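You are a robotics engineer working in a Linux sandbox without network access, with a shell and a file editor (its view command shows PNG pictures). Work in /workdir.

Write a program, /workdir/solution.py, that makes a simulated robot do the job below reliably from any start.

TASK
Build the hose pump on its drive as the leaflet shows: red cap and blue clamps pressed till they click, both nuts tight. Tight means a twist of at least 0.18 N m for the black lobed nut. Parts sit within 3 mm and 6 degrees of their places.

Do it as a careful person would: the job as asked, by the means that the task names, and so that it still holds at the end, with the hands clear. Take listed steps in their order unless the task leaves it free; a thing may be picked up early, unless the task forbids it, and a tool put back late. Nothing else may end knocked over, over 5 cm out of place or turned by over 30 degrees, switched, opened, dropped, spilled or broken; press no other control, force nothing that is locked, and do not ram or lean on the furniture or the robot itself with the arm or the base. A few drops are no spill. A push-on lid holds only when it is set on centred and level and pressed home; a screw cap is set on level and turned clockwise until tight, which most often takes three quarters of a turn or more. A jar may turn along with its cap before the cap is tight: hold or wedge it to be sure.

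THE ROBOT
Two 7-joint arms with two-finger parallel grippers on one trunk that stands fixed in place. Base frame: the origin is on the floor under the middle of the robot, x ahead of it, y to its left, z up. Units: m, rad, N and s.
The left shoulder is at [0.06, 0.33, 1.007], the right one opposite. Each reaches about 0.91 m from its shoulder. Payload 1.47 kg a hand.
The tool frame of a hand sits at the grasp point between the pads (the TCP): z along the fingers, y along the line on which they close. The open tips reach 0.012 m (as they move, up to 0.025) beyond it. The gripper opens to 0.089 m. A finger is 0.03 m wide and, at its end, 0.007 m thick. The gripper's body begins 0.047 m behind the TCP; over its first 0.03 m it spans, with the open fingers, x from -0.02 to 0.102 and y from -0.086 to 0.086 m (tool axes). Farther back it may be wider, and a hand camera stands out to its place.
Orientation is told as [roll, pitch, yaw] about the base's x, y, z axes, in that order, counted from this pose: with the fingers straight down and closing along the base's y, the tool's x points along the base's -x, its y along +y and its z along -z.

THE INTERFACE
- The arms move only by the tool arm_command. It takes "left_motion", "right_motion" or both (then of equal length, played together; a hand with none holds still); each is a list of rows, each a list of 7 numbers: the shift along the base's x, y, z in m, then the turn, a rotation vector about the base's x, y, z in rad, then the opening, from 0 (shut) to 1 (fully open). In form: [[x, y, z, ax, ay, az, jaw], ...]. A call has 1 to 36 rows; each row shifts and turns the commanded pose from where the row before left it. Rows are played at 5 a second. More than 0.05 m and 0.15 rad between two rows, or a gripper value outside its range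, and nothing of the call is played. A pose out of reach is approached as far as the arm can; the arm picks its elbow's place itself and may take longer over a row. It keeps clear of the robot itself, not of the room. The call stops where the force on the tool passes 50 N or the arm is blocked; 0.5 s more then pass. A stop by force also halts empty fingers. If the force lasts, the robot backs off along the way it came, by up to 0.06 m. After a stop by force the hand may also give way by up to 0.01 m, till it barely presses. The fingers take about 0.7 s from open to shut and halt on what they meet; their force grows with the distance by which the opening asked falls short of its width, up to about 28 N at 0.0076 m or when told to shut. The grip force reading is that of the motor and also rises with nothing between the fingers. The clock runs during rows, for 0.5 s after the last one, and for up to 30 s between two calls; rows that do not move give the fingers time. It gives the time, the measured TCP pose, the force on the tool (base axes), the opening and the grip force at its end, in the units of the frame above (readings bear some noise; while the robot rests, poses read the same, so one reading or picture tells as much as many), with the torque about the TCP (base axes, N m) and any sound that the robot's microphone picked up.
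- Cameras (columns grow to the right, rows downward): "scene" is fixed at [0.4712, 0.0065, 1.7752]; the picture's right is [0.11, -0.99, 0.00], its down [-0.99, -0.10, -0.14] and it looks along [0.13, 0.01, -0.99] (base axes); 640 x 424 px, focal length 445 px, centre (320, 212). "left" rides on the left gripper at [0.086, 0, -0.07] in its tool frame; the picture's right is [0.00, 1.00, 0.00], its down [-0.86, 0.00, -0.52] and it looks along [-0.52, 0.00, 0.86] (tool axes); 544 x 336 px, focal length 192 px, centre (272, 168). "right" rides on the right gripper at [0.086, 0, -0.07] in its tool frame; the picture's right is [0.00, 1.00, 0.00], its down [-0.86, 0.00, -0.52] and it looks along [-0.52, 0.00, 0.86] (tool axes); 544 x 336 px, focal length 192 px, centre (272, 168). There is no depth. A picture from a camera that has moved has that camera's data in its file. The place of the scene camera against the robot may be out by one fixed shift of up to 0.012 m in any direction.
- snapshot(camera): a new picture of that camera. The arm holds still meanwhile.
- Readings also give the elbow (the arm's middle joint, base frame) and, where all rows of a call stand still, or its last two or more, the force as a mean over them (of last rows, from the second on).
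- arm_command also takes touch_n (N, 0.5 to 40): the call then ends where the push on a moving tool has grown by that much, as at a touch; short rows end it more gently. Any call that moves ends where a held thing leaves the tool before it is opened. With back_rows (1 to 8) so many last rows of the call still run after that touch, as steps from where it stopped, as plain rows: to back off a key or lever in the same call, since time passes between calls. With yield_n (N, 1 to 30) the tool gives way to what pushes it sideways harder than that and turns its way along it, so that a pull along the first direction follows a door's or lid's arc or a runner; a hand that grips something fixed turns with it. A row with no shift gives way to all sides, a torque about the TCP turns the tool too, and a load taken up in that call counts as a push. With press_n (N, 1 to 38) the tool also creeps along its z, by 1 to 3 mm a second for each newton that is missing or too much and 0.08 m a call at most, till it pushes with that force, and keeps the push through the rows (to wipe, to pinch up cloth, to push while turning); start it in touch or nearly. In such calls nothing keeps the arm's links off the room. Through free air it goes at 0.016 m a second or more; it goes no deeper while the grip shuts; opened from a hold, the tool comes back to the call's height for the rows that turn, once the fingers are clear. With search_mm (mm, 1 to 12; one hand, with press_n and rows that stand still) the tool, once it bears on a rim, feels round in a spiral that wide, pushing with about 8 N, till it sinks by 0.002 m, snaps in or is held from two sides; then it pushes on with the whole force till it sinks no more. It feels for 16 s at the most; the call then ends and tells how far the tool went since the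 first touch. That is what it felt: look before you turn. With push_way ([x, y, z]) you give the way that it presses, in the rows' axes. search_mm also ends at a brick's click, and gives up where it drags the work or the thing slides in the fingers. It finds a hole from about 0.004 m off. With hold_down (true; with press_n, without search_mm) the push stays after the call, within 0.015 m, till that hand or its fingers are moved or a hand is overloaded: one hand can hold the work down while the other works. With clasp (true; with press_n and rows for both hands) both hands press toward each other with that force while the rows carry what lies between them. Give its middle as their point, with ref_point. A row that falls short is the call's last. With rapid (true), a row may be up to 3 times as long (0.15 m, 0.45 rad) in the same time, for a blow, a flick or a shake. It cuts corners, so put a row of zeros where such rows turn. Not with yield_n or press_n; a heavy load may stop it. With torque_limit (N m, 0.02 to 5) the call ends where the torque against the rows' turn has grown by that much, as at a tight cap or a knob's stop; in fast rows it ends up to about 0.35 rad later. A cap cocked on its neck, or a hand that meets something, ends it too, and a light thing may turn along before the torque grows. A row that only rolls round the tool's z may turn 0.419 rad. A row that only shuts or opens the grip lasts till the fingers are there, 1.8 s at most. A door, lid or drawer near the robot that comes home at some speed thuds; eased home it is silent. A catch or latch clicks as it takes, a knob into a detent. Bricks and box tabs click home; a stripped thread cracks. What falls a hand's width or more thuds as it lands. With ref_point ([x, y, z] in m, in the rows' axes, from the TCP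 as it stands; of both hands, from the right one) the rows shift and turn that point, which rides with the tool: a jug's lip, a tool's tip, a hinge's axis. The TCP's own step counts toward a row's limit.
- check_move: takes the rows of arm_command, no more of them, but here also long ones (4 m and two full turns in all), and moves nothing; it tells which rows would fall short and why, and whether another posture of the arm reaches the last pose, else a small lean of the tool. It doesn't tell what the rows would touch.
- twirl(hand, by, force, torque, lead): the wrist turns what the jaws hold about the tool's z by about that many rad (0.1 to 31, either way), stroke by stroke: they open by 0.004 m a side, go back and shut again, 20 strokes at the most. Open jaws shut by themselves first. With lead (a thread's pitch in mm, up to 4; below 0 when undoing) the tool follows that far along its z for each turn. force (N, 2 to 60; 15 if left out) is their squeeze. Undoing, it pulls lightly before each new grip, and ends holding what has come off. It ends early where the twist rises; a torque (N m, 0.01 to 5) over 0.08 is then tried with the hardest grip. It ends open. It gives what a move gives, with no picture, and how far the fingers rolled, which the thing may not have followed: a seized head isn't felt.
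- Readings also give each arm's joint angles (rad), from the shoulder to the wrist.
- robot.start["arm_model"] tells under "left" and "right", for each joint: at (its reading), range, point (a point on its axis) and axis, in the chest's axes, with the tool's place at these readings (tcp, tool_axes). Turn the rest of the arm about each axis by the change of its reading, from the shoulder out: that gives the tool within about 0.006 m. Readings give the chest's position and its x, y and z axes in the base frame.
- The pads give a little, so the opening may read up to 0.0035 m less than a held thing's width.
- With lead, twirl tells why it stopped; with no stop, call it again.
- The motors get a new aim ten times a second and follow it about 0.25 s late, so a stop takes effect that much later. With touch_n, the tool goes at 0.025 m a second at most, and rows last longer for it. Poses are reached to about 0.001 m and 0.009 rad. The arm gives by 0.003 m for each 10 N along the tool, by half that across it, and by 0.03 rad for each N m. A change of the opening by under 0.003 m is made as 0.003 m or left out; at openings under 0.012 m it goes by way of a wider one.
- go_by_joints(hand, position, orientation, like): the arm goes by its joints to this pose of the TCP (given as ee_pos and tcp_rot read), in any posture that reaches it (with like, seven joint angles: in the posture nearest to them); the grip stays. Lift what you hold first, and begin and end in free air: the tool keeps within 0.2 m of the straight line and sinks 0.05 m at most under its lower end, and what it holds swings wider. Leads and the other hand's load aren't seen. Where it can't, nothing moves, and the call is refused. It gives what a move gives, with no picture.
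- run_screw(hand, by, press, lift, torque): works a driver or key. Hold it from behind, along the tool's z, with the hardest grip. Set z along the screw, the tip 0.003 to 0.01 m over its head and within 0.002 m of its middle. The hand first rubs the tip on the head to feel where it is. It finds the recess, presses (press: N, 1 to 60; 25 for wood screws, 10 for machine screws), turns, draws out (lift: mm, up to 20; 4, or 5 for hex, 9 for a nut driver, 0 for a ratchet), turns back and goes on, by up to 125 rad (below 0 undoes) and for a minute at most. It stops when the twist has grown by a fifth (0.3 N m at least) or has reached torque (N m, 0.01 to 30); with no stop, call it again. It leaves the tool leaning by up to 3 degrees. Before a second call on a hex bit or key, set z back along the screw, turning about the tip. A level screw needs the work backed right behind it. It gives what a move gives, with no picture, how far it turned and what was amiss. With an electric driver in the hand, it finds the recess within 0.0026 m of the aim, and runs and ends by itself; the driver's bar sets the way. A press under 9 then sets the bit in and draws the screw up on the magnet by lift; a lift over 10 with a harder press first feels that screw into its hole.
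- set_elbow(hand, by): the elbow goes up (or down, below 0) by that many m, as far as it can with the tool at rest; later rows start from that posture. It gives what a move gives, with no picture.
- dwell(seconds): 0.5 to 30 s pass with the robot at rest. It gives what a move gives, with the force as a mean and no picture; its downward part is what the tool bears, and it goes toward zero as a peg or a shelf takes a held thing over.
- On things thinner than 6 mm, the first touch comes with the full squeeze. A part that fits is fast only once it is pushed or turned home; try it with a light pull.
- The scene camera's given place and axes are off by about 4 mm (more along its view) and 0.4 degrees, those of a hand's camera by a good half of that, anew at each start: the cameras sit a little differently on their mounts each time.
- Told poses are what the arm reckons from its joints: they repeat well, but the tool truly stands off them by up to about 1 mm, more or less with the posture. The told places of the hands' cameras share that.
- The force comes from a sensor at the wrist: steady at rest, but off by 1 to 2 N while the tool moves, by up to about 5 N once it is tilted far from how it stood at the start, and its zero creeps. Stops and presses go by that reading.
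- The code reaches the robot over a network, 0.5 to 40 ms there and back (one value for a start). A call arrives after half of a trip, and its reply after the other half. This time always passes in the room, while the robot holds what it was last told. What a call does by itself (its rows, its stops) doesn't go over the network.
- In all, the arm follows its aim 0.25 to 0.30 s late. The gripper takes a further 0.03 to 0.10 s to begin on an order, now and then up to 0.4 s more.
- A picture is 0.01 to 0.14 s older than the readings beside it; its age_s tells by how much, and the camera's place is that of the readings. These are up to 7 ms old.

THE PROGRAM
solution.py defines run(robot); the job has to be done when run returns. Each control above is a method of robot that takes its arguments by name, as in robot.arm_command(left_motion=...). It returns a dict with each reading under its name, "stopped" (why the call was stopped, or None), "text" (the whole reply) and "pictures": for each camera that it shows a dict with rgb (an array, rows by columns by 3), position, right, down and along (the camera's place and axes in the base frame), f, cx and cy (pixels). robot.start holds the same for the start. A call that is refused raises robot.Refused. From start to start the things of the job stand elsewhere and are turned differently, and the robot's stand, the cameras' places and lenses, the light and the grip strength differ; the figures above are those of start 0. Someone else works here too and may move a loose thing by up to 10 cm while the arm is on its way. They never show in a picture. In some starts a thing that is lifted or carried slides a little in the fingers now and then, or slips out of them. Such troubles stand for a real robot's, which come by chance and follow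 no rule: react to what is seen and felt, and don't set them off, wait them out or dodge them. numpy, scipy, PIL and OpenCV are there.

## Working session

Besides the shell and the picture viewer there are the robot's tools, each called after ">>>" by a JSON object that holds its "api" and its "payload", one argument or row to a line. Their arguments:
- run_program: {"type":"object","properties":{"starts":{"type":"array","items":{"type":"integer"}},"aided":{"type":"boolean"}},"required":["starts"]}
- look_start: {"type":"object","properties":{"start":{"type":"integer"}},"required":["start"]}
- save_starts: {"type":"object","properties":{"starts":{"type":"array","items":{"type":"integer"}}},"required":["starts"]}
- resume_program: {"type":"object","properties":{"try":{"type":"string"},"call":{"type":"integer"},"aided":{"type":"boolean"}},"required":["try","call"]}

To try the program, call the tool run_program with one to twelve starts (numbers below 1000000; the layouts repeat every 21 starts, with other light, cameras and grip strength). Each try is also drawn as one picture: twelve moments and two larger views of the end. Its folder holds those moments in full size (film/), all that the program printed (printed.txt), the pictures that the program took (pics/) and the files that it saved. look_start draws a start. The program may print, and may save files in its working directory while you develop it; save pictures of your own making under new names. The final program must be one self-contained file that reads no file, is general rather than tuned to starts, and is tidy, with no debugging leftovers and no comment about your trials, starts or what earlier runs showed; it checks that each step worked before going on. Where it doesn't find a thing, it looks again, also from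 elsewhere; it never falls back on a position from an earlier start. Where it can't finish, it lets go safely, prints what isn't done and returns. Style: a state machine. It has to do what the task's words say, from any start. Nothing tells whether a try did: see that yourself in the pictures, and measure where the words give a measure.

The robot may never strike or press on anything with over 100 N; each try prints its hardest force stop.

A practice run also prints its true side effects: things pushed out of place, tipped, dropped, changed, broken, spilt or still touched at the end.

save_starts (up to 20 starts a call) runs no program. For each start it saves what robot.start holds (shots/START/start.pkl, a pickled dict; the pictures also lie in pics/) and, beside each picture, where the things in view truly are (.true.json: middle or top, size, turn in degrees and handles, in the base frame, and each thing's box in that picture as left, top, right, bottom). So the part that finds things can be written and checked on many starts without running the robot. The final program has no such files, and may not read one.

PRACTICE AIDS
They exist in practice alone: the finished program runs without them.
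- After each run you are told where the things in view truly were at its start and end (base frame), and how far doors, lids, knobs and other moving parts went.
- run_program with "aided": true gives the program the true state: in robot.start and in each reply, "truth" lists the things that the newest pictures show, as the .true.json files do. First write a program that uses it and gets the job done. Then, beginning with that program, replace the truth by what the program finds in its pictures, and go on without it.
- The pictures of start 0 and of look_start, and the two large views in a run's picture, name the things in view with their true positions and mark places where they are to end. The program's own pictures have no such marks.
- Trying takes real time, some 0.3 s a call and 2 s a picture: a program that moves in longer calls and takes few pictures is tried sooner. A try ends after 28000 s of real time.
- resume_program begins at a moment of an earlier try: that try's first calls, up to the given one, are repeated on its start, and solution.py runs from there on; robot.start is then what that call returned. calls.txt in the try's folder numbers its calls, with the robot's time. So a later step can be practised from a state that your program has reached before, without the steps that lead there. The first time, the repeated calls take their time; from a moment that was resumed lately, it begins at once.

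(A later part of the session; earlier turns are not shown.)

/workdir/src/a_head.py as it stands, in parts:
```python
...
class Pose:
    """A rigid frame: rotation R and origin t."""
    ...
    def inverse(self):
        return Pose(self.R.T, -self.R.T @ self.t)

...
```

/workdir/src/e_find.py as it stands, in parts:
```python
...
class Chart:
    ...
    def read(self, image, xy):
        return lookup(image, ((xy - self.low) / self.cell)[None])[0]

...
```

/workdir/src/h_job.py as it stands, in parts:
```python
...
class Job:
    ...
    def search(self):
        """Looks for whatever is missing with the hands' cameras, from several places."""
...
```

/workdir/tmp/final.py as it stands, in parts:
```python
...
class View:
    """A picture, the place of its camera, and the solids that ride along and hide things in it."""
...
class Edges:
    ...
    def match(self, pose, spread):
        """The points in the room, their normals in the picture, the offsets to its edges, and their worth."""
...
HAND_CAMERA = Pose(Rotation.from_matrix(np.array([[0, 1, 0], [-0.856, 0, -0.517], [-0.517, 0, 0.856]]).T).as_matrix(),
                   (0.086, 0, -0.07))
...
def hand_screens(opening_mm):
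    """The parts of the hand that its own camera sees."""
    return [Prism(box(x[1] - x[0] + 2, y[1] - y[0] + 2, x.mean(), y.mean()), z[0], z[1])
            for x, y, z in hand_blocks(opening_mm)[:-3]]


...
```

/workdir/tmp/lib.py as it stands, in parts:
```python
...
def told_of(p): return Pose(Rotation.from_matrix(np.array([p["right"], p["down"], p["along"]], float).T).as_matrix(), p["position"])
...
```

```bash
cd /workdir; cat src/d_fit.py src/e_find.py
```

```text
# ---------------------------------------------------------------- fitting shapes to pictures

def lookup(image, uv):
    """Bilinear reading of an image at (rows, columns, 2) places."""
    return cv2.remap(image, uv.astype(np.float32), None, cv2.INTER_LINEAR, borderMode=cv2.BORDER_REPLICATE)


def hidden(points, eye, solids):
    """Which points lie behind one of the solids."""
    behind = np.zeros(len(points), bool)
    for prisms, pose in solids:
        back = pose.inverse()
        for prism in prisms:
            behind |= prism.blocks(back(points), back(eye))
    return behind


class View:
    """A picture, the place of its camera, and the solids that ride along and hide things in it."""

    def __init__(self, picture, told, mount=Pose(), screens=()):
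        self.picture, self.rgb = picture, np.asarray(picture["rgb"])
        self.f = picture["f"]
        self.centre = np.array([picture["cx"], picture["cy"]]) - 0.5
        self.told, self.mount, self.screens = told, mount, list(screens)

    @property
    def pose(self):
        return self.told @ self.mount

    @cached_property
    def slopes(self):
        image = cv2.GaussianBlur(self.rgb.astype(np.float32), (0, 0), 0.6)
        return cv2.Scharr(image, -1, 1, 0) / 32, cv2.Scharr(image, -1, 0, 1) / 32

    @cached_property
    def grain(self):
        return max(0.8, float(np.median(length(self.slopes[0]))))

    @cached_property
    def tints(self):
        """Lightness, red over green, and green over blue of each pixel, against the bench."""
        patch = at_height(Chart((0.55, -0.4), (0.8, 0.6), 0.01).xy.reshape(-1, 2), BENCH_Z)
        uv = self.project(patch[self.shows(patch)])
        bench = np.median(lookup(self.rgb, uv[None])[0] if len(uv) > 30 else self.rgb.reshape(-1, 3), 0)
        ratios = np.log((cv2.GaussianBlur(self.rgb.astype(np.float32), (0, 0), 0.6) + 8) / (bench + 8))
        return (ratios @ np.array([[1 / 3, 1 / 3, 1 / 3], [1, -1, 0], [0, 1, -1]]).T).astype(np.float32)

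    def likeness(self, kind, uv):
        """From 0 to 1, how much these places have the kind's colour."""
        tints, (low, high) = lookup(self.tints, uv), kind.tint
        beyond = np.maximum(np.maximum(low - tints, tints - high), 0) / np.float32([0.08, 0.03, 0.03])
        return np.exp(-0.5 * (beyond ** 2).sum(-1))

    def project(self, points):
        local = self.pose.inverse()(points)
        return self.centre + self.f * local[..., :2] / np.maximum(local[..., 2:], 1e-3)

    def pixel(self, point):
        """The size of a pixel at this point of the room."""
        return max(self.pose.inverse()(point)[2], 0.04) / self.f

    def inside(self, uv, margin=3):
        height, width = self.rgb.shape[:2]
        return (uv > margin).all(-1) & (uv < (width - 1 - margin, height - 1 - margin)).all(-1)

    def shows(self, points, solids=()):
        """Which points lie in the picture and behind none of the solids."""
        return self.inside(self.project(points)) & ~hidden(points, self.pose.t, [*solids, *self.screens])

    def colour(self, thing, others=()):
        """How much of the thing's colour is seen where it should be, and what share of it is in view."""
        points = thing.face
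        shown = self.shows(points, others)
        if not shown.any():
            return 0.0, 0.0
        return float(self.likeness(thing.kind, self.project(points[shown])[None]).mean()), float(shown.mean())

    def contrast(self, uv, normals, offsets):
        """The picture's slope across and along an edge, at these offsets from it in pixels."""
        spots = uv[:, None] + normals[:, None] * offsets[:, None]
        tangents = outward(normals)[:, None]
        slope_u, slope_v = (sum(lookup(s, spots + k * tangents) for k in (-1, 0, 1)) / 3 for s in self.slopes)
        return (length(slope_u * normals[:, None, :1] + slope_v * normals[:, None, 1:]),
                length(slope_u * tangents[..., :1] + slope_v * tangents[..., 1:]))


class Edges:
    """The edges of a solid that a view should show, as points in the solid's own frame."""

    def __init__(self, view, prisms, pose, others=()):
        self.view = view
        eye = pose.inverse()(view.pose.t)
        found = [edge for prism in prisms for edge in prism.edges(eye, view.pixel(pose((prism.low + prism.high) / 2)))]
        points, ways, weights = (np.concatenate(column) for column in zip(*found))
        shown = view.shows(pose(points), [(prisms, pose), *others])
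        self.points, self.ways, self.weights = points[shown], ways[shown], weights[shown]

    def match(self, pose, spread):
        """The points in the room, their normals in the picture, the offsets to its edges, and their worth."""
        view, world = self.view, pose(self.points)
        uv = view.project(world)
        normals = outward(unit(view.project(pose(self.points + 0.5 * MM * self.ways)) - uv))
        offsets = np.arange(-math.ceil(4 * spread) - 1, math.ceil(4 * spread) + 2) * 0.5
        across, along = view.contrast(uv, normals, offsets)
        before, here, after = across[:, :-2], across[:, 1:-1], across[:, 2:]
        clear = np.maximum(here - along[:, 1:-1] - view.grain, 0)
        worth = clear / (clear + 4 * view.grain) * (here >= before) * (here > after)
        best = np.argmax(worth * np.exp(-0.5 * (offsets[1:-1] / spread) ** 2), 1)
        before, here, after, worth = (a[np.arange(len(best)), best] for a in (before, here, after, worth))
        vertex = 0.25 * (before - after) / np.minimum(before - 2 * here + after, -1e-6)
        offset = offsets[1:-1][best] + np.clip(vertex, -0.25, 0.25)
        return world, normals, offset, self.weights * worth * np.exp(-0.5 * (offset / spread) ** 2)

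    def equations(self, pose, spread):
        """How each offset changes with a shift and turn of the solid and of the camera; offsets; worth."""
        world, normals, offset, worth = self.match(pose, spread)
        camera = self.view.pose
        local = camera.inverse()(world)
        rate = at_height(normals, -(normals * local[:, :2]).sum(1) / local[:, 2]) * self.view.f / local[:, 2:]
        pull = rate @ camera.R.T
        return np.hstack([pull, np.cross(world - pose.t, pull), -rate, -np.cross(local, rate)]), offset, worth


def slack(x, y, z, roll, pitch, yaw):
    """How far a guess may be out, from mm and degrees."""
    return np.array([x * MM, y * MM, z * MM, roll * DEG, pitch * DEG, yaw * DEG]) + 1e-7


FIXED = slack(0, 0, 0, 0, 0, 0)


def fit(views, prisms, guess, free, others=(), spreads=(3, 2, 1.5, 1, 1), axes=np.eye(3), mount_free=FIXED):
    """The pose near the guess at which the solid's edges agree best with the views, and the share that agree.

    With mount_free, the views' common camera mount is corrected along with it.
    """
    frame = np.eye(12)
    frame[:3, :3] = frame[3:6, 3:6] = axes
    stiffness = np.diag(np.concatenate([free, mount_free]) ** -2)
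    pose, mount, moved, support = guess, views[0].mount, np.zeros(12), 0.0
    for index, spread in enumerate(spreads):
        if index % 3 == 0:
            edges = [found for found in (Edges(view, prisms, pose, others) for view in views) if len(found.points)]
            if not edges:
                break
        rates, offsets, worth = (np.concatenate(column) for column in zip(*(e.equations(pose, spread) for e in edges)))
        support = worth.sum() / (sum(found.weights.sum() for found in edges) + 2)
        rates, worth = rates @ frame, worth * 2 / spread ** 2
        step = np.linalg.solve(rates.T @ (rates * worth[:, None]) + stiffness,
                               rates.T @ (worth * offsets) - stiffness @ moved)
        moved += step
        pose = guess.shifted(axes @ moved[:3]).turned(axes @ moved[3:6])
        if mount_free is not FIXED:
            for view in views:
                view.mount = mount @ Pose(turn(moved[9:]), moved[6:9])
    return pose, support


def best_of(views, prisms, guesses, free, others=()):
    """The fit that agrees best, from several guesses."""
    return max((fit(views, prisms, guess, free, others, (5, 4, 3, 2, 1.5, 1, 1)) for guess in guesses),
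               key=lambda tried: tried[1])


# ---------------------------------------------------------------- finding things on the bench

SEEN = 0.38
WORK_LOW, WORK_HIGH = np.array([0.3, -0.6]), np.array([1.0, 0.8])


class Chart:
    """A square grid over a part of the bench; columns run along x and rows along y."""

    def __init__(self, low, high, cell):
        self.low, self.cell = np.array(low), cell
        self.xy = np.stack(np.meshgrid(*(np.arange(a, b, cell) for a, b in zip(low, high))), -1)

    def read(self, image, xy):
        return lookup(image, ((xy - self.low) / self.cell)[None])[0]

    def edge_field(self, view, z):
        """Where the grid at this height lies in the view, and the doubled direction of the edges there."""
        uv = view.project(at_height(self.xy, z))
        image = cv2.GaussianBlur(lookup(view.rgb.astype(np.float32), uv), (0, 0), 0.8)
        gx, gy = cv2.Scharr(image, -1, 1, 0) / 32, cv2.Scharr(image, -1, 0, 1) / 32
        scale = view.inside(uv) / ((gx * gx + gy * gy).sum(2) + (3 * view.grain) ** 2)
        return uv, np.float32((gx * gx - gy * gy).sum(2) * scale), np.float32((2 * gx * gy).sum(2) * scale)

    def mean_over(self, image, xy, weights):
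        """For each cell, the weighted mean of the image over these offsets from it."""
        cells = np.round(xy / self.cell).astype(int)
        half = np.abs(cells).max()
        kernel = np.zeros((2 * half + 1,) * 2, np.float32)
        np.add.at(kernel, (cells[:, 1] + half, cells[:, 0] + half), weights / len(cells))
        return cv2.filter2D(image, -1, kernel, borderType=cv2.BORDER_CONSTANT)


def peaks(view, chart, kind, height, outline, ways, inner, yaws, count):
    """Level poses at which an outline shows at this height, with the kind's colour inside; the likeliest first."""
    uv, straight, slanted = chart.edge_field(view, BENCH_Z + height)
    colour = np.float32(view.likeness(kind, uv) * view.inside(uv))
    best, best_yaw = np.zeros_like(colour), np.zeros_like(colour)
    for yaw in yaws:
        spin = turn(UP * yaw)[:2, :2].T
        doubled = 2 * (np.arctan2(ways[:, 1], ways[:, 0]) + yaw + QUARTER)
        edges = (chart.mean_over(straight, outline @ spin, np.cos(doubled))
                 + chart.mean_over(slanted, outline @ spin, np.sin(doubled)))
        score = edges * chart.mean_over(colour, inner @ spin, 1.0)
        best_yaw[score > best] = yaw
        best = np.maximum(best, score)
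    for _ in range(count):
        peak = np.unravel_index(best.argmax(), best.shape)
        if best[peak] < 0.12:
            return
        yield Pose.level(*chart.xy[peak], BENCH_Z, best_yaw[peak])
        cv2.circle(best, peak[::-1], round(min(1.2 * length(outline).max(), 30 * MM) / chart.cell), 0, -1)


def best_fit(views, kind, guesses, hiders=lambda pose: (), spreads=(2, 1.5, 1)):
    """The thing on the bench, from whichever guess leads to the best agreement of its edges."""
    free = slack(5, 5, 0, 0, 0, 10)
    tries = [fit(views, kind.prisms, guess, free, hiders(guess), spreads) for guess in guesses]
    best = max(tries, key=lambda tried: tried[1])[0]
    return Thing(kind, *fit(views, kind.prisms, best, free, hiders(best), (1.5, 1, 1)))


def evidence(views, thing, others):
    """How much speaks for a thing's pose: edges that show count for it, edges that do not count against it."""
    found = (Edges(view, *thing.solid, others) for view in views)
    return sum((edges.match(thing.pose, 1)[3] - SEEN * edges.weights).sum() for edges in found if len(edges.points))


def lines_across(view, kind, span, near, far, count):
    """Straight edges of this length that run across the robot's front with the kind's colour behind them."""
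    line = np.stack([np.zeros(100), np.linspace(-span / 2, span / 2, 100)], 1)
    return peaks(view, Chart((near, -0.5), (far, 0.8), 3 * MM), kind, 0.0, line, np.tile(Y[:2], (100, 1)),
                 line + (0.012, 0), np.arange(-30 * DEG, 30 * DEG, 0.008 / span), count)


def find_front(view):
    """A pose on the bench's front edge, with its x pointing into the bench."""
    return next(lines_across(view, BENCH, 0.9, 0.25, 0.7, 1), None)


def find_leaflet(view):
    """The leaflet, by its foot line and then by its whole outline."""
    guesses = [line @ Pose(t=Y * aside * MM) @ Y_UP
               for line in lines_across(view, LEAFLET, 0.42, 0.65, 1.15, 50) for aside in range(-24, 25, 8)]
    return best_fit([view], LEAFLET, guesses) if guesses else None


def rated(view, thing, others):
    """The thing, with its score lowered where its colour, or the bench round it, is not seen."""
    colour, share = view.colour(thing, others)
    round_it = at_height(thing.middle[:2] + circle(thing.kind.radius + 7 * MM), BENCH_Z)
    round_it = round_it[view.shows(round_it, [thing.solid, *others])]
    setting = view.likeness(BENCH, view.project(round_it)[None]).mean() if len(round_it) else 0
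    thing.score *= colour * min(1, 3 * share) * min(1, 1.3 * setting)
    return thing


def guesses_at(kind, spot):
    """The poses that a thing found at this spot may have."""
    yaws = [0, HALF] if kind.period == FULL else np.arange(0, kind.period + 1e-6, 10 * DEG)
    return [spot.turned(UP * yaw) for yaw in yaws]


def lies_at(kind, xy):
    """The poses in which a thing may have come to rest at this spot after a fall."""
    return [kind.resting(turn(UP * yaw) @ lie, xy) for lie in (np.eye(3), *kind.falls)
            for yaw in np.arange(0, FULL if abs(lie[2, 2]) < 0.9 else kind.period + 1e-6, 20 * DEG)]


def find_things(view, kind, low, high, known, riders=(), upset=False):
    """The things of one kind that the view shows between two corners of the bench, the surest first.

    riders: solids that stand on such a thing, in its own frame.
    upset: whether such a thing may have fallen over.
    """
    def hiders(pose):
        return [thing.solid for thing in known] + [(prisms, pose @ place) for prisms, place in riders]

    face = kind.prisms[0]
    loops = [loop for prism in kind.prisms if abs(prism.z1 - face.z1) < 10 * MM for loop in prism.loops]
    outlines = [along_outline(loop, 2 * MM) for loop in loops if np.ptp(loop, axis=0).max() > 10 * MM]
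    outline, ways = (np.vstack(column) for column in zip(*outlines))
    chart = Chart(low, high, 3 * MM if kind.large else 2 * MM)
    steps = math.ceil(FULL * length(outline).max() / (2.5 * chart.cell)) if kind.period == FULL else 1
    spots = peaks(view, chart, kind, face.z1, outline, ways, face.marrow[:, :2],
                  np.arange(steps) * FULL / steps, 3 * kind.count + 3)
    things = [best_fit([view], kind, guesses_at(kind, spot) + (lies_at(kind, spot.t[:2]) if upset else []), hiders)
              for spot in spots]
    things = [rated(view, thing, hiders(thing.pose)) for thing in things]
    found = []
    for thing in sorted(things, key=lambda thing: -thing.score):
        behind = thing.face + 0.1 * unit(thing.face - view.pose.t)
        taken = [other.solid for other in (*known, *found) if other.kind is kind]
        overlap = hidden(at_height(thing.face[:, :2], BENCH_Z), thing.middle + UP, [other.solid for other in known])
        distinct = view.shows(behind, taken).sum() > 0.7 * view.shows(behind).sum() and overlap.mean() < 0.3
        if thing.score > SEEN and distinct:
            found.append(thing)
    return found
```

```bash
cd /workdir; cat tmp/build.py tmp/x1.py tmp/x2.py tmp/probe_head.py tmp/rec.py tmp/t41.py tmp/lib.py; ls; ls tries 2>/dev/null | tail -50
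```

```text
import sys, glob, pickle, base64, zlib, re, argparse
ap=argparse.ArgumentParser(); ap.add_argument('--final',action='store_true'); ap.add_argument('--resume',nargs=2); ap.add_argument('--stop',default='False'); ap.add_argument('--verbose',action='store_true'); ap.add_argument('--extra'); ap.add_argument('--out',default='/workdir/solution.py')
a=ap.parse_args()
src=''.join(open(f).read() for f in sorted(glob.glob('/workdir/src/[a-z]_*.py')))
if not a.final:
    job=src[src.index('class Job'):]
    names=set(re.findall(r'self\.(\w+)\b(?!\()',job))&set(re.findall(r'    def (\w+)\(self\)',job))-{'step','seat'}
    head=f"\nSTATE_NAMES={sorted(names)}\nVERBOSE={a.verbose}\nSTOP=lambda job,name: {a.stop}\n"
    if a.resume:
        rs=(a.resume[0]+':*').split(':'); d=glob.glob(f'/workdir/runs/{int(rs[0]):03d}_start{rs[1]}')[0]; n,name,b=pickle.load(open(d+'/check.pkl','rb'))[int(a.resume[1])]
        head+=f"RESUME_CALL={n}\nRESUME_STATE={name!r}\nRESUME={base64.b64encode(zlib.compress(b))!r}\n"; print('try',d.split('/')[-1],'call',n,name)
    else: head+="RESUME_CALL=0\nRESUME=None\n"
    src+=head+open('/workdir/tmp/dev_tail.py').read().replace('\nEXTRA\n','\n'+(open(a.extra).read() if a.extra else '')+'\n')
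compile(src,'solution.py','exec'); open(a.out,'w').write(src); print(len(src.split('\n')),'lines')
TK={'pump drive':DRIVE,'cream pump track':TRACK,'black pump rotor':ROTOR,'orange roller':ROLLER,'silver rotor plate':PLATE,'clear pump cover':COVER,'red rotor cap':CAP,'blue tube clamp':CLAMP,'black lobed nut':NUT}
def true_of(rob,thing):
    c=[t for t in (rob.truth or []) if TK.get(t['name']) is thing.kind]
    h=thing.hull; m=(h.min(0)+h.max(0))/2
    if not c: return None,None
    t=min(c,key=lambda t:length(np.array(t['centre'])-m)); return np.array(t['centre'])-m,t
def tstr(rob,thing,R=np.eye(3)):
    d,t=true_of(rob,thing)
    return '' if d is None else f"TRUE{np.round(d@R*1000,1)} tilt {t['tilt']}"
_ld=Job.locate_drive
def ld(self,views):
    b=self.bench; p=b.drive.pose; _ld(self,views); d=b.drive
    if length(p.t-d.pose.t)>1*MM or d.score<0.6: print('      drive',show(d.pose),f'{d.score:.2f} moved',delta(p,d.pose),tstr(self.robot,d))
Job.locate_drive=ld
_rf=Job.refine
def rf(self,arm,views,thing):
    c=arm.calibrated; p=thing.pose; r=_rf(self,arm,views,thing)
    if thing.kind is not DRIVE: print('      refine',show(thing.pose),f'{thing.score:.2f}',tstr(self.robot,thing))
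    if arm.calibrated and not c: print('      mount',delta(Pose(),arm.mount))
    return r
Job.refine=rf
_ch=Job.check_hold
def ch(self,view):
    g=self.plan.grip; h=g.held; c=g.kind.middle
    before=tstr(self.robot,g.in_hand(g.arm.pose),g.arm.pose.R)
    _ch(self,view); m=length(g.held(g.kind.hull)-h(g.kind.hull)).max()
    print('      hold','SLID' if m>2*MM else '',(g.held(c)-h(c))*1000,h.turn_to(g.held)/DEG,before)
Job.check_hold=ch
_ss=Job.seen_seated; _bo=best_of
def best_of(*a):
    global LAST
    LAST=_bo(*a); return LAST
def ss(self):
    r=_ss(self); pose,support=LAST
    print('      seated',r,delta(self.seat,pose),f'{support:.2f} height {self.height()*1000:.1f}',tstr(self.robot,Thing(self.step.kind,self.seat)))
    return r
Job.seen_seated=ss
_tr=Arm.travel
def tr(self,goal):
    if self.load: print('      HIGH PATH')
    return _tr(self,goal)
Arm.travel=tr
_pl=Arm.play
def pl(self,rows,**o):
    r=_pl(self,rows,**o); j=self.robot.job
    if o and j.dev_state=='insert': print('      off seat',delta(j.plan.grip.tool_at(j.seat),self.pose))
    return r
Arm.play=pl
_ob=Bench.observe
def ob(self,view,low,high,doubted=()):
    was={t:t.pose for t in self.loose}; _ob(self,view,low,high,doubted)
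    out=[f'lost {t.kind.name}{show(p)}' for t,p in was.items() if t not in self.loose]+[f'new {t.kind.name}{show(t.pose)}{t.score:.2f}' for t in self.loose if t not in was and was]+[f'moved {t.kind.name}{delta(was[t],t.pose)}' for t in self.loose if t in was and length(was[t].t-t.pose.t)>8*MM]
    if out or self.missing(*PARTS): print('      observe',*out,'missing',[k.name for k in PARTS if self.missing(k)])
Bench.observe=ob
_rc=Job.recover
def rc(self):
    r=_rc(self)
    for t in self.robot.truth or []:
        if t['name'] in TK and t['tilt'] not in (0,90): print('      truth',t['name'],t['centre'],t['tilt'])
    return r
rc.__name__='recover'; Job.recover=rc
_nh=Job.note_hold
def nh(self):
    g=self.plan.grip; h=g.held; c=g.kind.middle; _nh(self); a=g.arm
    print('      noted',(g.seen(c)-h(c))*1000,h.turn_to(g.seen)/DEG,f'elbow short {(a.posture(a.pose)[-1][2]-a.elbow[2])*1000:.0f}',a.joints if g.tilt>0.4 else '')
Job.note_hold=nh
_ld2=Job.locate_drive
def ld2(self,views):
    _ld2(self,views); b=self.bench
    if self.step and self.step.on_rotor and len(views)==4: print('      rotor',delta(b.square_rotor(),b.built[STEPS[0]]))
Job.locate_drive=ld2
_hf=Arm.held_fast
def hf(self):
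    j=self.robot.job; h=j.height(); r=_hf(self); print(f'      caught {r} height {h*1000:.1f} -> {j.height()*1000:.1f}'); return r
Arm.held_fast=hf
_sj=Arm.set_jaws
def sj(self,opening):
    _sj(self,opening); j=self.robot.job
    if j.dev_state=='grasp' and opening==0 and abs(self.width-j.plan.grip.width)>3*MM:
        self.robot.snapshot(camera='scene'); print(f'      MISSED width {self.width*1000:.1f}',tstr(self.robot,j.plan.thing))
Arm.set_jaws=sj
# drop test: topples small parts on purpose and lets the job stand them up again
exec_x1=True
import random
TEST=[STEPS[i] for i in (11,6,1,11,7,6,11,1)]
Job.step=property(lambda self: TEST[0] if TEST else None)
Bench.on_drive=lambda self,step,pose: STEPS[0].seats[0]@pose if step.on_rotor else pose
_plf=Bench.plan_for
DROPPED=[None]
def plf(self,step):
    things=[t for t in self.loose if t.kind is step.kind]
    if DROPPED[0] is not None and things: things=[min(things,key=lambda t:length(t.middle-DROPPED[0]))]
    else: things=sorted(things,key=lambda t:length(t.middle-self.left.shoulder))
    return first(chain((self.route(t,step,d) for d in range(3) for t in things),map(self.freeing,things)))
Bench.within_reach=lambda self,drive,limit: True
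_seat=Bench.seat
Bench.seat=lambda self,step,index=0: Pose.level(0.6,0.3,BENCH_Z,0.0)@self.on_drive(step,step.seats[index]).shifted(UP*0.1)
Bench.plan_for=plf
_ldx=Job.locate_drive
def ldx(self,views):
    TEST.insert(0,STEPS[0])
    try: _ldx(self,views)
    finally: TEST.pop(0)
Job.locate_drive=ldx
def align(self):
    arm,b,thing=self.left,self.bench,self.plan.thing
    if DROPPED[0] is not None:
        print('RESULT',thing.kind.name,tstr(self.robot,thing))
        arm.release(GAP_TO_TAKE); b.loose.append(thing); arm.move(arm.pose.shifted(UP*HOVER),step=0.02)
        TEST.pop(0); DROPPED[0]=None; self.tries=0
        return self.choose
    rng=random.Random(self.robot.n)
    xy=Chart((0.45,-0.1),(0.66,0.55),0.01).xy.reshape(-1,2)
    room=np.minimum(cKDTree(b.points()[:,:2]).query(xy)[0],0.8*b.front.inverse()(at_height(xy,0.0))[:,0])
    room[length(xy-arm.shoulder[:2])>0.62]=0
    spot=at_height(xy[room.argmax()],0.83)
    az=bearing(spot-arm.shoulder)
    arm.carry(tool_pose(spot,az),b.points())
    arm.move(tool_pose(spot,az,rng.uniform(35,60)*DEG).shifted(-UP*rng.uniform(0.0,0.04)),step=0.02)
    arm.release(GAP_TO_TAKE); DROPPED[0]=spot
    self.robot.dwell(seconds=2)
    raise Setback('dropped for the test')
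Job.align=align; wrap_state('align')
_cl=Bench.check_pose
def cl(self,views,thing):
    u=thing.up; _cl(self,views,thing); rob=self.left.robot
    print('      lie',thing.kind.name,u,'->',thing.up,tstr(rob,thing))
Bench.check_pose=cl
_gu=Job.give_up
def gu(self):
    if TEST:
        print('RESULT GAVE UP',TEST[0].kind.name); TEST.pop(0); DROPPED[0]=None; self.tries=0
        return self.recover
    return None
gu.__name__='give_up'; Job.give_up=gu
MAX_TRIES=12

np.set_printoptions(precision=2,suppress=True)
class Rb:
    def __init__(s,r): s.r=r; s.start=r.start; s.Refused=r.Refused
    def __getattr__(s,n):
        def call(**kw):
            r=getattr(s.r,n)(**kw)
            if n!='snapshot': rep(r,{k:v for k,v in kw.items() if 'motion' not in k})
            return r
        return call
def rep(r,o,hand='left'):
    extra=[l[:90] for l in r['text'].split('\n') if l and not l.startswith(('left','right','time','chest'))]
    print(o,np.array(r[hand+'_ee_pos'])*1000,r[hand+'_contact_force'],r[hand+'_width'],extra,[(t['centre'],t['tilt']) for t in r.get('truth') or [] if 'clamp' in t['name'] and t['centre'][2]>0.8])
def arm_of(robot,name='left'):
    a=Arm.__new__(Arm); a.robot=Rb(robot); a.name=name; a.side=1 if name=='left' else -1; a.shoulder=np.array([.06,.33*a.side,1.007]); a.mount=Pose(); a.load=None; a.parked=False; a.clicked=a.popped=False; a.opening=0
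    a.note(robot.start); return a
exec(open('/workdir/tmp/lib.py').read())
import io
G=globals()
KINDS = {k.name: k for k in (DRIVE, LEAFLET, BENCH) + PARTS}
class Un(pickle.Unpickler):
    def persistent_load(s, p):
        if p[0] == 'prism': return Prism(p[1][0], p[2], p[3], [h[::-1] for h in p[1][1:]])
        return {'kind': lambda: KINDS[p[1]], 'step': lambda: STEPS[p[1]], 'robot': lambda: None, 'class': lambda: G[p[1]]}[p[0]]()
def loads(b): return Un(io.BytesIO(b)).load()
def rundir(n): return glob.glob(f'/workdir/runs/{n:03d}_*' if isinstance(n,int) else '/workdir/runs/%03d_start%d'%n)[0]
def records(n):
    d=rundir(n); R=[loads(b) for b in pickle.load(open(d+'/record.pkl','rb'))]
    pics=sorted((f for f in glob.glob(d+'/pics/*.png') if 'scene' not in f and not f.split('/')[-1].startswith('000_')),key=lambda f:int(f.split('/')[-1].split('_')[0]))
    assert 0<=len(pics)-len(R)<=3,(len(pics),len(R)); pics=pics[len(pics)-len(R):]
    for r,f in zip(R,pics):
        v=r['view']; p=dict(v['cam']); p['rgb']=np.array(Image.open(f).convert('RGB')); r['file']=f; r['call']=v['call']
        r['view']=View(p,v['told'],v['mount'],v['screens'])
    return R
def checks(n): return pickle.load(open(rundir(n)+'/check.pkl','rb'))
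def show(p): return f"({p.t[0]*1000:.1f} {p.t[1]*1000:.1f} {p.t[2]*1000:.1f} y{p.yaw/DEG:.1f})"
def delta(a, b): return f"[{np.round((b.t-a.t)*1000,2)} {np.round(a.turn_to(b)/DEG,2)}]"
exec(open('/workdir/tmp/rec.py').read())
class Stop(Exception): pass
def carry_probe(self,goal,points):
    line = [self.pose] + self.between(self.pose, goal, CARRY_STEP)
    needs, rows = np.array([self.height_over(pose, points) for pose in line]), np.arange(len(line))
    needs[[0, -1]] = np.maximum(needs[[0, -1]], (self.pose.t[2], goal.t[2]))
    heights = (needs - CARRY_STEP * np.maximum(np.abs(rows[:, None] - rows) - 1, 0)).max(1)
    line = [Pose(pose.R, at_height(pose.t[:2], z)) for pose, z in zip(line, heights)]
    bad=[i for i,p in enumerate(line) if not self.reaches(p,strain=1)]
    low=np.array([self.load.in_hand(p).hull[:,2].min()-BENCH_Z for p in line])*1000
    P=np.array([self.posture(p)[:3] for p in line])
    OUT.append((bool(bad),f"{TAG} {self.load.kind.name} {self.name} tilt {self.load.tilt/DEG:.0f} len {length(goal.t-self.pose.t)*1000:.0f} rows {len(line)} low max {low.max():.0f} high rows {(low>50).sum()} bad {bad[:1]}..{bad[-1:]} span {P[:,0].max():.3f} bend {P[:,1].min():.2f} roll {abs(P[:,2]).max():.2f}",TAG.split()[1],(low>50).sum(),len(line)))
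    raise Stop
Arm.carry=carry_probe; OUT=[]
for d in sorted(glob.glob('/workdir/runs/03[48]_*')):
    for n,name,b in pickle.load(open(d+'/check.pkl','rb')):
        if name in ('set_down','align'):
            job=loads(b); TAG=d[-3:]+' '+name
            try: getattr(job,name)()
            except Stop: pass
for o in OUT:
    if o[0] or (o[2]=='set_down' and o[3]>0): print('HIGH' if o[0] else '    ',o[1])
for s in ('set_down','align'): print(s,sum(o[2]==s for o in OUT),'rows',sum(o[4] for o in OUT if o[2]==s),'high rows',sum(o[3] for o in OUT if o[2]==s))
import pickle, sys, json, glob, time
from PIL import Image
for _f in sorted(glob.glob('/workdir/src/[a-z]_*.py')): exec(compile(open(_f).read(),_f,'exec'))
np.set_printoptions(precision=4,suppress=True,linewidth=160)
def grid(ims,cols,out='/workdir/tmp/v.png'):
    ims=list(ims)
    while len(ims)%cols: ims.append(np.zeros_like(ims[0]))
    Image.fromarray(np.vstack([np.hstack(ims[i:i+cols]) for i in range(0,len(ims),cols)])).save(out)
def told_of(p): return Pose(Rotation.from_matrix(np.array([p["right"], p["down"], p["along"]], float).T).as_matrix(), p["position"])
def overlay(view,items,size=500,pad=1.25,text=None,others=(),focus=None):
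    uvs=[]
    for shape,pose in items:
        e=Edges(view,shape,pose,[it for it in items if it[1] is not pose]+list(others)); uvs.append(view.project(pose(e.points)))
    a=np.vstack(uvs if focus is None else [uvs[k] for k in focus])
    if len(a)==0: a=np.array([[0,0],[544,336.]])
    c=(a.min(0)+a.max(0))/2; h=(a.max(0)-a.min(0)).max()/2*pad+2; s=size/(2*h)
    M=np.array([[s,0,size/2-s*c[0]],[0,s,size/2-s*c[1]]])
    im=cv2.warpAffine(view.rgb,M,(size,size),flags=cv2.INTER_CUBIC)
    for k,uv in enumerate(uvs):
        for p in uv: cv2.circle(im,tuple(np.round(((p-c)*s+size/2)*16).astype(int)),12,[(0,255,0),(255,0,255),(0,255,255)][k%3],-1,cv2.LINE_AA,4)
    if text: cv2.putText(im,text,(4,14),0,0.5,(255,255,0),1)
    return im
KIND={'pump drive':DRIVE,'cream pump track':TRACK,'black pump rotor':ROTOR,'orange roller':ROLLER,'silver rotor plate':PLATE,'clear pump cover':COVER,'red rotor cap':CAP,'blue tube clamp':CLAMP,'black lobed nut':NUT}
OFF={DRIVE:4,TRACK:-7.3,COVER:-7.5}
def true_things(T):
    out=[]
    for t in T:
        if t['name'] not in KIND: continue
        k=KIND[t['name']]
        out.append(Thing(k,Pose.level(*t['centre'][:2],.74,t['yaw']*DEG+(HALF if k is CLAMP else 0))@Pose(t=(0,OFF.get(k,0)*MM,0))))
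        out[-1].raw=t
    return out
def shot(s,cam='scene'):
    st=pickle.load(open(f'/workdir/shots/{s}/start.pkl','rb')); p=st['pictures'][cam]
    T={}
    for c in ['scene','left','right']:
        for t in json.load(open(f'/workdir/shots/{s}/pics/000_{c}.true.json'))['things']: T[(t['name'],tuple(t['centre']))]=t
    return st,View(p,told_of(p)),true_things(T.values())
old
pics
runs
shots
solution.py
src
start0
tmp
```

```bash
cd /workdir; cp -r src old/src9; ls runs | tail -50 | tr '\n' ' '; echo; cat tmp/dev_tail.py; cat tmp/ed.py; cat tmp/log.sh; grep -h "seated" runs/03[48]_*/log.txt | awk '{print $2, $(NF-8), $(NF-7), $(NF-6)}' | head -5; grep -h "seated" runs/03[48]_*/log.txt | head -12
```

```text
032_start203 032_start204 032_start207 032_start210 033_start205 033_start207 033_start208 033_start210 034_start202 034_start203 034_start213 034_start214 034_start215 034_start216 034_start217 034_start218 034_start219 034_start220 034_start221 034_start222 035_start223 035_start224 035_start225 035_start226 035_start227 035_start228 035_start229 035_start230 035_start231 035_start232 035_start233 035_start234 036_start233 036_start235 036_start236 036_start237 036_start238 036_start239 036_start240 036_start241 036_start242 036_start243 036_start244 036_start245 037_start238 038_start235 038_start238 038_start239 039_start238 040_start238 

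# ================================================================ development tail
import re, pickle, io, base64, sys, time, traceback, zlib
np.set_printoptions(precision=2, suppress=True, linewidth=200)
G = globals()
KINDS = {k.name: k for k in (DRIVE, LEAFLET, BENCH) + PARTS}
class Rob:
    def __init__(s, robot, n=0):
        s.r, s.n, s.start, s.Refused, s.t, s.truth, s.job = robot, n, robot.start, robot.Refused, 0, robot.start.get('truth'), None
    def __getattr__(s, name):
        f = getattr(s.r, name)
        def call(**kw):
            s.n += 1
            r = f(**kw)
            s.t = r.get('time', s.t)
            if r.get('truth'): s.truth = r['truth']
            opts = {k: v for k, v in kw.items() if not k.endswith('_motion')}
            hand = 'right' if 'right_motion' in kw or kw.get('hand') == 'right' else 'left'
            if name == 'snapshot':
                for c, p in r['pictures'].items(): p['call'] = s.n
            extra = [l for l in r['text'].split('\n') if l and not any(l.startswith(k) for k in ('left_', 'right_', 'time', 'chest', 'left joints', 'right joints'))]
            if name != 'snapshot' and (VERBOSE or opts or r['stopped']):
                rows = kw.get(hand + '_motion')
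                print(f"   [{s.n}] {s.t:.0f}s {hand[0]} {name if rows is None else len(rows)} {opts if name!='go_by_joints' else ''} p={np.array(r[hand+'_ee_pos'])*1000} F={np.array(r[hand+'_contact_force'])} Tz={r[hand+'_ft_torque'][2]:.2f} w={r[hand+'_width']*1000:.1f}", re.sub(r'stopped in row (\d+) \(\w+ hand\): the force on the tool changed.*', r'TOUCH \1', ' | '.join(extra))[:420])
            return r
        return call
class Pk(pickle.Pickler):
    def persistent_id(s, o):
        if isinstance(o, Kind): return ('kind', o.name)
        if isinstance(o, Step): return ('step', STEPS.index(o))
        if isinstance(o, Rob): return ('robot',)
        if isinstance(o, Prism): return ('prism', [l / MM for l in o.loops], o.z0 / MM, o.z1 / MM)
        if isinstance(o, type) and G.get(o.__name__) is o and o.__module__ == Pose.__module__: return ('class', o.__name__)
    def reducer_override(s, o):
        if isinstance(o, View):
            return (dict, ([('is_view', 1), ('call', o.picture.get('call')), ('cam', {k: v for k, v in o.picture.items() if k != 'rgb'}), ('told', o.told), ('mount', o.mount), ('screens', o.screens)],))
        return NotImplemented
class Un(pickle.Unpickler):
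    def persistent_load(s, p):
        if p[0] == 'prism': return Prism(p[1][0], p[2], p[3], [h[::-1] for h in p[1][1:]])
        return {'kind': lambda: KINDS[p[1]], 'step': lambda: STEPS[p[1]], 'robot': lambda: s.robot, 'class': lambda: G[p[1]]}[p[0]]()
def dumps(o):
    b = io.BytesIO(); Pk(b).dump(o); return b.getvalue()
def loads(b, robot=None):
    u = Un(io.BytesIO(b)); u.robot = robot; return u.load()
def show(p): return f"({p.t[0]*1000:.1f} {p.t[1]*1000:.1f} {p.t[2]*1000:.1f} y{p.yaw/DEG:.1f})"
def delta(a, b): return f"[{(b.t-a.t)*1000} {a.turn_to(b)/DEG}]"
RECORD = []
_look = Arm.look
def look(self):
    v = _look(self); job = self.robot.job
    RECORD.append(dumps(dict(view=v, arm=self.name, tool=self.pose, width=self.width, load=self.load and (self.load.kind, self.load.held), state=job.dev_state, step=job.step, things=job.bench.things(), thing=job.plan and job.plan.thing)))
    return v
Arm.look = look
STATES = [n for n in STATE_NAMES]
def wrap_state(name):
    f = getattr(Job, name)
    def g(self, *a):
        rob = self.robot; rob.job = self; self.dev_state = name
        CHECK.append((rob.n, name, dumps(self)))
        p = self.plan
        info = f"{p.thing.kind.name} {show(p.thing.pose)} {p.grip.arm.name} tilt {p.grip.tilt/DEG:.0f} twist {p.grip.arm.twist(p.grip.tool)/DEG:.0f} -> {'seat' if p.seat is not None else show(p.goal)}" if p and name == 'approach' else ''
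        if name not in ('choose',): print(f"#{len(CHECK)-1} call {rob.n} t={rob.t:.0f} {name} {info}", flush=True)
        if STOP(self, name): raise SystemExit
        return f(self, *a)
    g.__name__ = name
    setattr(Job, name, g)
CHECK = []
for _n in STATES: wrap_state(_n)
EXTRA
def run(robot):
    rob = Rob(robot, RESUME_CALL); t0 = time.time(); out = sys.stdout; sys.stdout = open('log.txt', 'w')
    try:
        if RESUME:
            job = loads(zlib.decompress(base64.b64decode(RESUME)), rob); job.left.note(robot.start) if 'left_ee_pos' in robot.start else None
            rob.job = job
            job.run(getattr(job, RESUME_STATE))
        else:
            job = Job(rob); job.run(job.survey)
    except SystemExit:
        pass
    except Exception:
        traceback.print_exc(file=sys.stdout)
    sys.stdout.close(); sys.stdout = out; text = open('log.txt').read().split('\n')
    print(' / '.join(l[:70] for l in text if l.startswith(('Setback', 'Not done')) or 'Error' in l)[:500])
    print('calls', rob.n, 'sim', rob.t, 'real', round(time.time() - t0))
    pickle.dump(CHECK, open('check.pkl', 'wb')); pickle.dump(RECORD, open('record.pkl', 'wb'))
def sub(p,*pairs):
    p='/workdir/'+p; s=open(p).read()
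    for a,b in pairs:
        assert s.count(a)==1,(a,s.count(a))
        s=s.replace(a,b)
    open(p,'w').write(s)
#!/bin/bash
# log.sh RUN START [from] [to] : condensed log
sed -e 's/stops so far: [0-9]*, the hardest at [0-9]* N//' -e 's/; the commanded pose.*//' -e "s/'hand': 'left', //" -e 's/np.float64//' $(ls runs/$(printf %03d $1)_start$2/{log,printed}.txt 2>/dev/null | head -1) | grep -v go_by_joints | cut -c1-200 | sed -n "${3:-1},${4:-\$}p"
True 0.52 height -1.8
True 0.01]] 0.66 height
True 0.46 height 0.1
True 1.12]] 0.52 height
True 0.42 height -0.1
      seated True [[-0.1   0.2  -0.67] [-0.    0.43 -0.21]] 0.52 height -1.8 TRUE[ 0.1  0.6 -0.6] tilt 0
      seated True [[-0.89 -0.99 -0.03] [ 0.21 -0.21  0.01]] 0.66 height -0.7 TRUE[-1.  -1.7  0.3] tilt 0
      seated True [[ 0.78 -0.19  0.34] [-0.06  0.18 -0.33]] 0.46 height 0.1 TRUE[ 1.2 -0.4  0.3] tilt 0
      seated True [[-0.06  0.87  1.54] [-0.31 -0.06  1.12]] 0.52 height -3.2 TRUE[0.5 0.2 0.4] tilt 0
      seated True [[1.   0.65 1.4 ] [-0.04 -0.1   0.  ]] 0.42 height -0.1 TRUE[ 1.3 -0.3  0.4] tilt 0
      seated True [[0.96 0.39 2.21] [-0.1  -0.65 -0.29]] 0.46 height 0.8 TRUE[0.3 0.6 0. ] tilt 0
      seated True [[ 0.45 -0.23  0.23] [-0.2  -0.16  0.17]] 0.69 height 0.1 TRUE[1.  2.9 0.3] tilt 0
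      seated True [[ 0.1  -0.39  1.12] [-0.78  0.1   0.3 ]] 0.56 height 0.1 TRUE[1.3 2.6 0. ] tilt 0
      seated True [[-0.22 -0.4  -0.34] [-0.4  -0.24  1.08]] 0.56 height -0.1 TRUE[ 0.4  0.4 -0.6] tilt 0
      seated True [[ 0.73 -0.24  1.72] [ 0.06 -0.23  0.32]] 0.58 height -0.2 TRUE[ 0.1 -0.4  0.3] tilt 0
      seated True [[-0.78 -1.45  0.79] [-0.09 -0.04 -0.1 ]] 0.63 height -0.9 TRUE[-0.1 -1.7  0.4] tilt 0
      seated True [[-0.14 -0.37  0.96] [ 0.16 -0.18 -0.29]] 0.64 height -0.0 TRUE[ 0.4 -0.1  0.4] tilt 0
```

```bash
cd /workdir; grep -c "did not go" runs/03[3-8]_*/printed.txt | grep -v ":0"; grep -h Setback runs/03[3-8]_*/printed.txt | sed 's/[0-9.]* N/N/' | cut -c1-90 | sort | uniq -c | sort -rn | head -30; cat runs/036_start235/printed.txt; cat tmp/mc.py
```

```text
runs/034_start218/printed.txt:1
runs/034_start220/printed.txt:1
runs/036_start235/printed.txt:2
runs/036_start238/printed.txt:2
     14 Setback: the part slipped out of the fingers.
      5 Setback: no way is found to fetch the nut.
      4 Setback: the left arm was stopped: stopped in row 5 (left hand): the force on the tool pas
      3 Setback: the seat of the clamp is out of reach.
      3 Setback: the left arm was stopped: out of reach.
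      3 Setback: dropped for the test. / Setback: dropped for the test. / Setback: dropped for the
      2 Setback: the roller did not go into its seat.
      2 Setback: the fingers missed the cap.
      2 Setback: the clamp did not go into its seat.
      1 Setback: the roller did not go into its seat. / Setback: the fingers met something at the 
      1 Setback: the plate did not go into its seat. / Setback: the plate did not go into its seat
      1 Setback: the fingers missed the rotor.
      1 Setback: the fingers missed the roller. / Setback: the left arm was stopped: out of reach.
      1 Setback: the fingers missed the nut.
      1 Setback: no way is found to fetch the roller.
      1 Setback: no way is found to fetch the nut. / Setback: no way is found to fetch the nut.
      1 Setback: dropped for the test. / Setback: no way is found to fetch the nut. / Setback: dro
Setback: the part slipped out of the fingers.
Setback: the roller did not go into its seat.
Setback: the roller did not go into its seat.
Setback: no way is found to fetch the nut.
Setback: no way is found to fetch the nut.
Setback: no way is found to fetch the nut.
Setback: no way is found to fetch the nut.
Not done: nut
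exec(open('/workdir/tmp/pl.py').read())
def jitter(B,rng):
    for t in B.loose+[B.drive]: t.pose=t.pose.shifted(np.r_[rng.normal(0,.003,2),0]).turned(UP*rng.normal(0,1.5*DEG))
    B.front=B.front.shifted(X*rng.normal(0,.005))
def scatter(B,rng):
    B.drive.pose=B.drive.pose.shifted(np.r_[rng.uniform(0,.02),rng.normal(0,.03),0]).turned(UP*rng.uniform(0,FULL))
    placed=[B.drive,B.leaflet]
    for t in sorted(B.loose,key=lambda t:-t.kind.radius):
        tree=cKDTree(np.vstack([p.hull for p in placed])[:,:2])
        for _ in range(5000):
            xy=rng.uniform((.4,-.36),(.92,.52))
            if min(length(xy-a.shoulder[:2]) for a in B.arms)>.84: continue
            t.pose=t.kind.resting(turn(UP*rng.uniform(0,FULL)),xy)
            if B.front.inverse()(t.hull)[:,0].min()>.02 and tree.query(t.hull[:,:2])[0].min()>GAP and tree.query(xy)[0]>t.kind.radius*.7+GAP: break
        placed.append(t)
GAP=.025
def make(mode,k):
    rng=np.random.default_rng(k); B=bench_of(k%20); (jitter if mode=='j' else scatter)(B,rng); return B
if __name__=='__main__':
    mode=sys.argv[1]; bad=0; ks=range(int(sys.argv[2]),int(sys.argv[3]))
    for k in ks:
        r=simulate(make(mode,k))
        if 'FAIL' in r or 'LOOP' in r: bad+=1; print(mode,k,k%20,r[:260],flush=True)
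    print(mode,'bad',bad,'of',len(ks))
```

```bash
cd /workdir; cat > tmp/t42.py <<'E'
import glob,re,collections
rows=collections.defaultdict(list)
for f in sorted(glob.glob('/workdir/runs/03[0-8]_*/log.txt')):
    kind=None
    for l in open(f):
        m=re.search(r'approach (\w+) ',l)
        if m: kind=m.group(1)
        m=re.match(r'\s+seated (\w+) \[\[(.*?)\] \[(.*?)\]\] ([\d.]+) height (\S+) (.*)',l)
        if m:
            d=[float(x) for x in m.group(2).split()]
            rows[kind].append((float(m.group(4)),d[2],float(m.group(5)),m.group(1),f.split('/')[-2],m.group(6)))
import numpy as np
for k,v in rows.items():
    a=np.array([r[:3] for r in v])
    print(k,len(v),'support',np.round(np.percentile(a[:,0],[0,5,50]),2),'dz',np.round(np.percentile(a[:,1],[0,5,50,95,100]),1),'height',np.round(np.percentile(a[:,2],[0,50,100]),1))
    for r in v:
        if r[3]=='False' or r[0]<0.3 or r[1]>3: print('    ',r)
E
python tmp/t42.py
```

```text
rotor 15 support [0.42 0.46 0.57] dz [-0.7 -0.4  0.1  0.8  0.8] height [-2.7 -0.4  0.2]
roller 60 support [0.3  0.33 0.5 ] dz [-0.8  0.6  1.5  2.5  2.8] height [-3.5 -0.2  0.5]
plate 15 support [0.39 0.44 0.59] dz [-0.5  0.4  1.8  2.4  2.7] height [-1.2  0.3  3.4]
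track 15 support [0.6  0.61 0.7 ] dz [0.2 0.2 0.9 1.4 1.4] height [-0.8 -0.3  1.3]
cover 15 support [0.5  0.52 0.63] dz [-1.   0.3  1.4  2.4  2.4] height [-2.2  0.2  0.7]
```

```bash
cd /workdir; diff -r src old/src9 && echo same; cmp solution.py tmp/final_036.py && echo final; ls runs/036_start235 runs/036_start235/pics | head -12; cat runs/036_start235/pics/174_left.json; sed -n '170,176p' runs/036_start235/calls.txt | cut -c1-260; cat tmp/pics.py
```

```text
same
final
runs/036_start235:
calls.txt
film
film.png
pics
printed.txt
solution.py

runs/036_start235/pics:
000_left.json
000_left.png
000_right.json
{"position": [0.7348, 0.1849, 0.9048], "right": [0.5717, -0.8204, -0.0043], "down": [-0.7027, -0.4924, 0.5135], "along": [-0.4235, -0.2906, -0.8581], "f": 192.5, "cx": 272.0, "cy": 168.0, "age_s": 0.088}170 340.5 s arm_command
171 340.5 s snapshot
172 342.4 s arm_command
173 342.5 s snapshot
174 344.3 s arm_command
175 344.4 s snapshot
176 345.9 s arm_command
exec(open('/workdir/tmp/lib.py').read())
d=glob.glob(f'/workdir/runs/{int(sys.argv[1]):03d}_start{sys.argv[2]}')[0]+'/pics/'
ims=[]
for n in sys.argv[4:]:
    f=glob.glob(d+f'{int(n):03d}_*.png')[0]
    im=np.array(Image.open(f).convert('RGB')); im=cv2.resize(im,(544,336),interpolation=cv2.INTER_AREA); cv2.putText(im,f.split('/')[-1][:-4],(4,14),0,0.5,(255,255,0),1); ims.append(im)
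    p=json.load(open(f[:-3]+'json'))
    if 'scene' not in f:
        t=told_of(p)@HAND_CAMERA.inverse(); print(n,np.round(t.t*1000,1),'facing',round(facing_of(t)/DEG),'tilt',round(180-t.lean/DEG))
grid(ims,int(sys.argv[3]))
```

```bash
cd /workdir; cat > tmp/t43.py <<'E'
exec(open('/workdir/tmp/rec.py').read())
d='/workdir/runs/036_start235/pics/'
def view(n,width):
    p=json.load(open(d+f'{n:03d}_left.json')); p['rgb']=np.array(Image.open(d+f'{n:03d}_left.png').convert('RGB'))
    told=told_of(p); tool=told@HAND_CAMERA.inverse()
    return View(p,told,Pose(),[(hand_screens(width),tool)]),tool
print(sorted(int(f.split('/')[-1][:3]) for f in glob.glob(d+'*left.png'))[20:75])
E
python tmp/t43.py; sed -n '150,180p' runs/036_start235/calls.txt | tr '\n' ';'
```

```text
[96, 99, 101, 103, 105, 110, 114, 116, 120, 123, 125, 127, 129, 134, 139, 141, 145, 147, 154, 157, 161, 163, 165, 168, 170, 174, 180, 189, 191, 194, 196, 200, 202, 204, 206, 209, 213, 219, 228, 230, 232, 235, 239, 241, 243, 245, 247, 252, 274, 276, 280, 282, 284, 286, 288]
150 296.1 s arm_command;151 296.2 s snapshot;152 297.4 s arm_command;153 300.9 s arm_command;154 302.1 s arm_command;155 303.8 s arm_command;156 309.0 s arm_command;157 309.0 s snapshot;158 317.7 s arm_command;159 317.7 s snapshot;160 319.7 s arm_command;161 319.7 s snapshot;162 327.7 s arm_command;163 327.7 s snapshot;164 329.7 s arm_command;165 329.7 s snapshot;166 331.6 s arm_command;167 334.2 s arm_command;168 335.6 s arm_command;169 335.6 s snapshot;170 340.5 s arm_command;171 340.5 s snapshot;172 342.4 s arm_command;173 342.5 s snapshot;174 344.3 s arm_command;175 344.4 s snapshot;176 345.9 s arm_command;177 345.9 s snapshot;178 347.5 s arm_command;179 352.6 s arm_command;180 353.8 s arm_command;
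```

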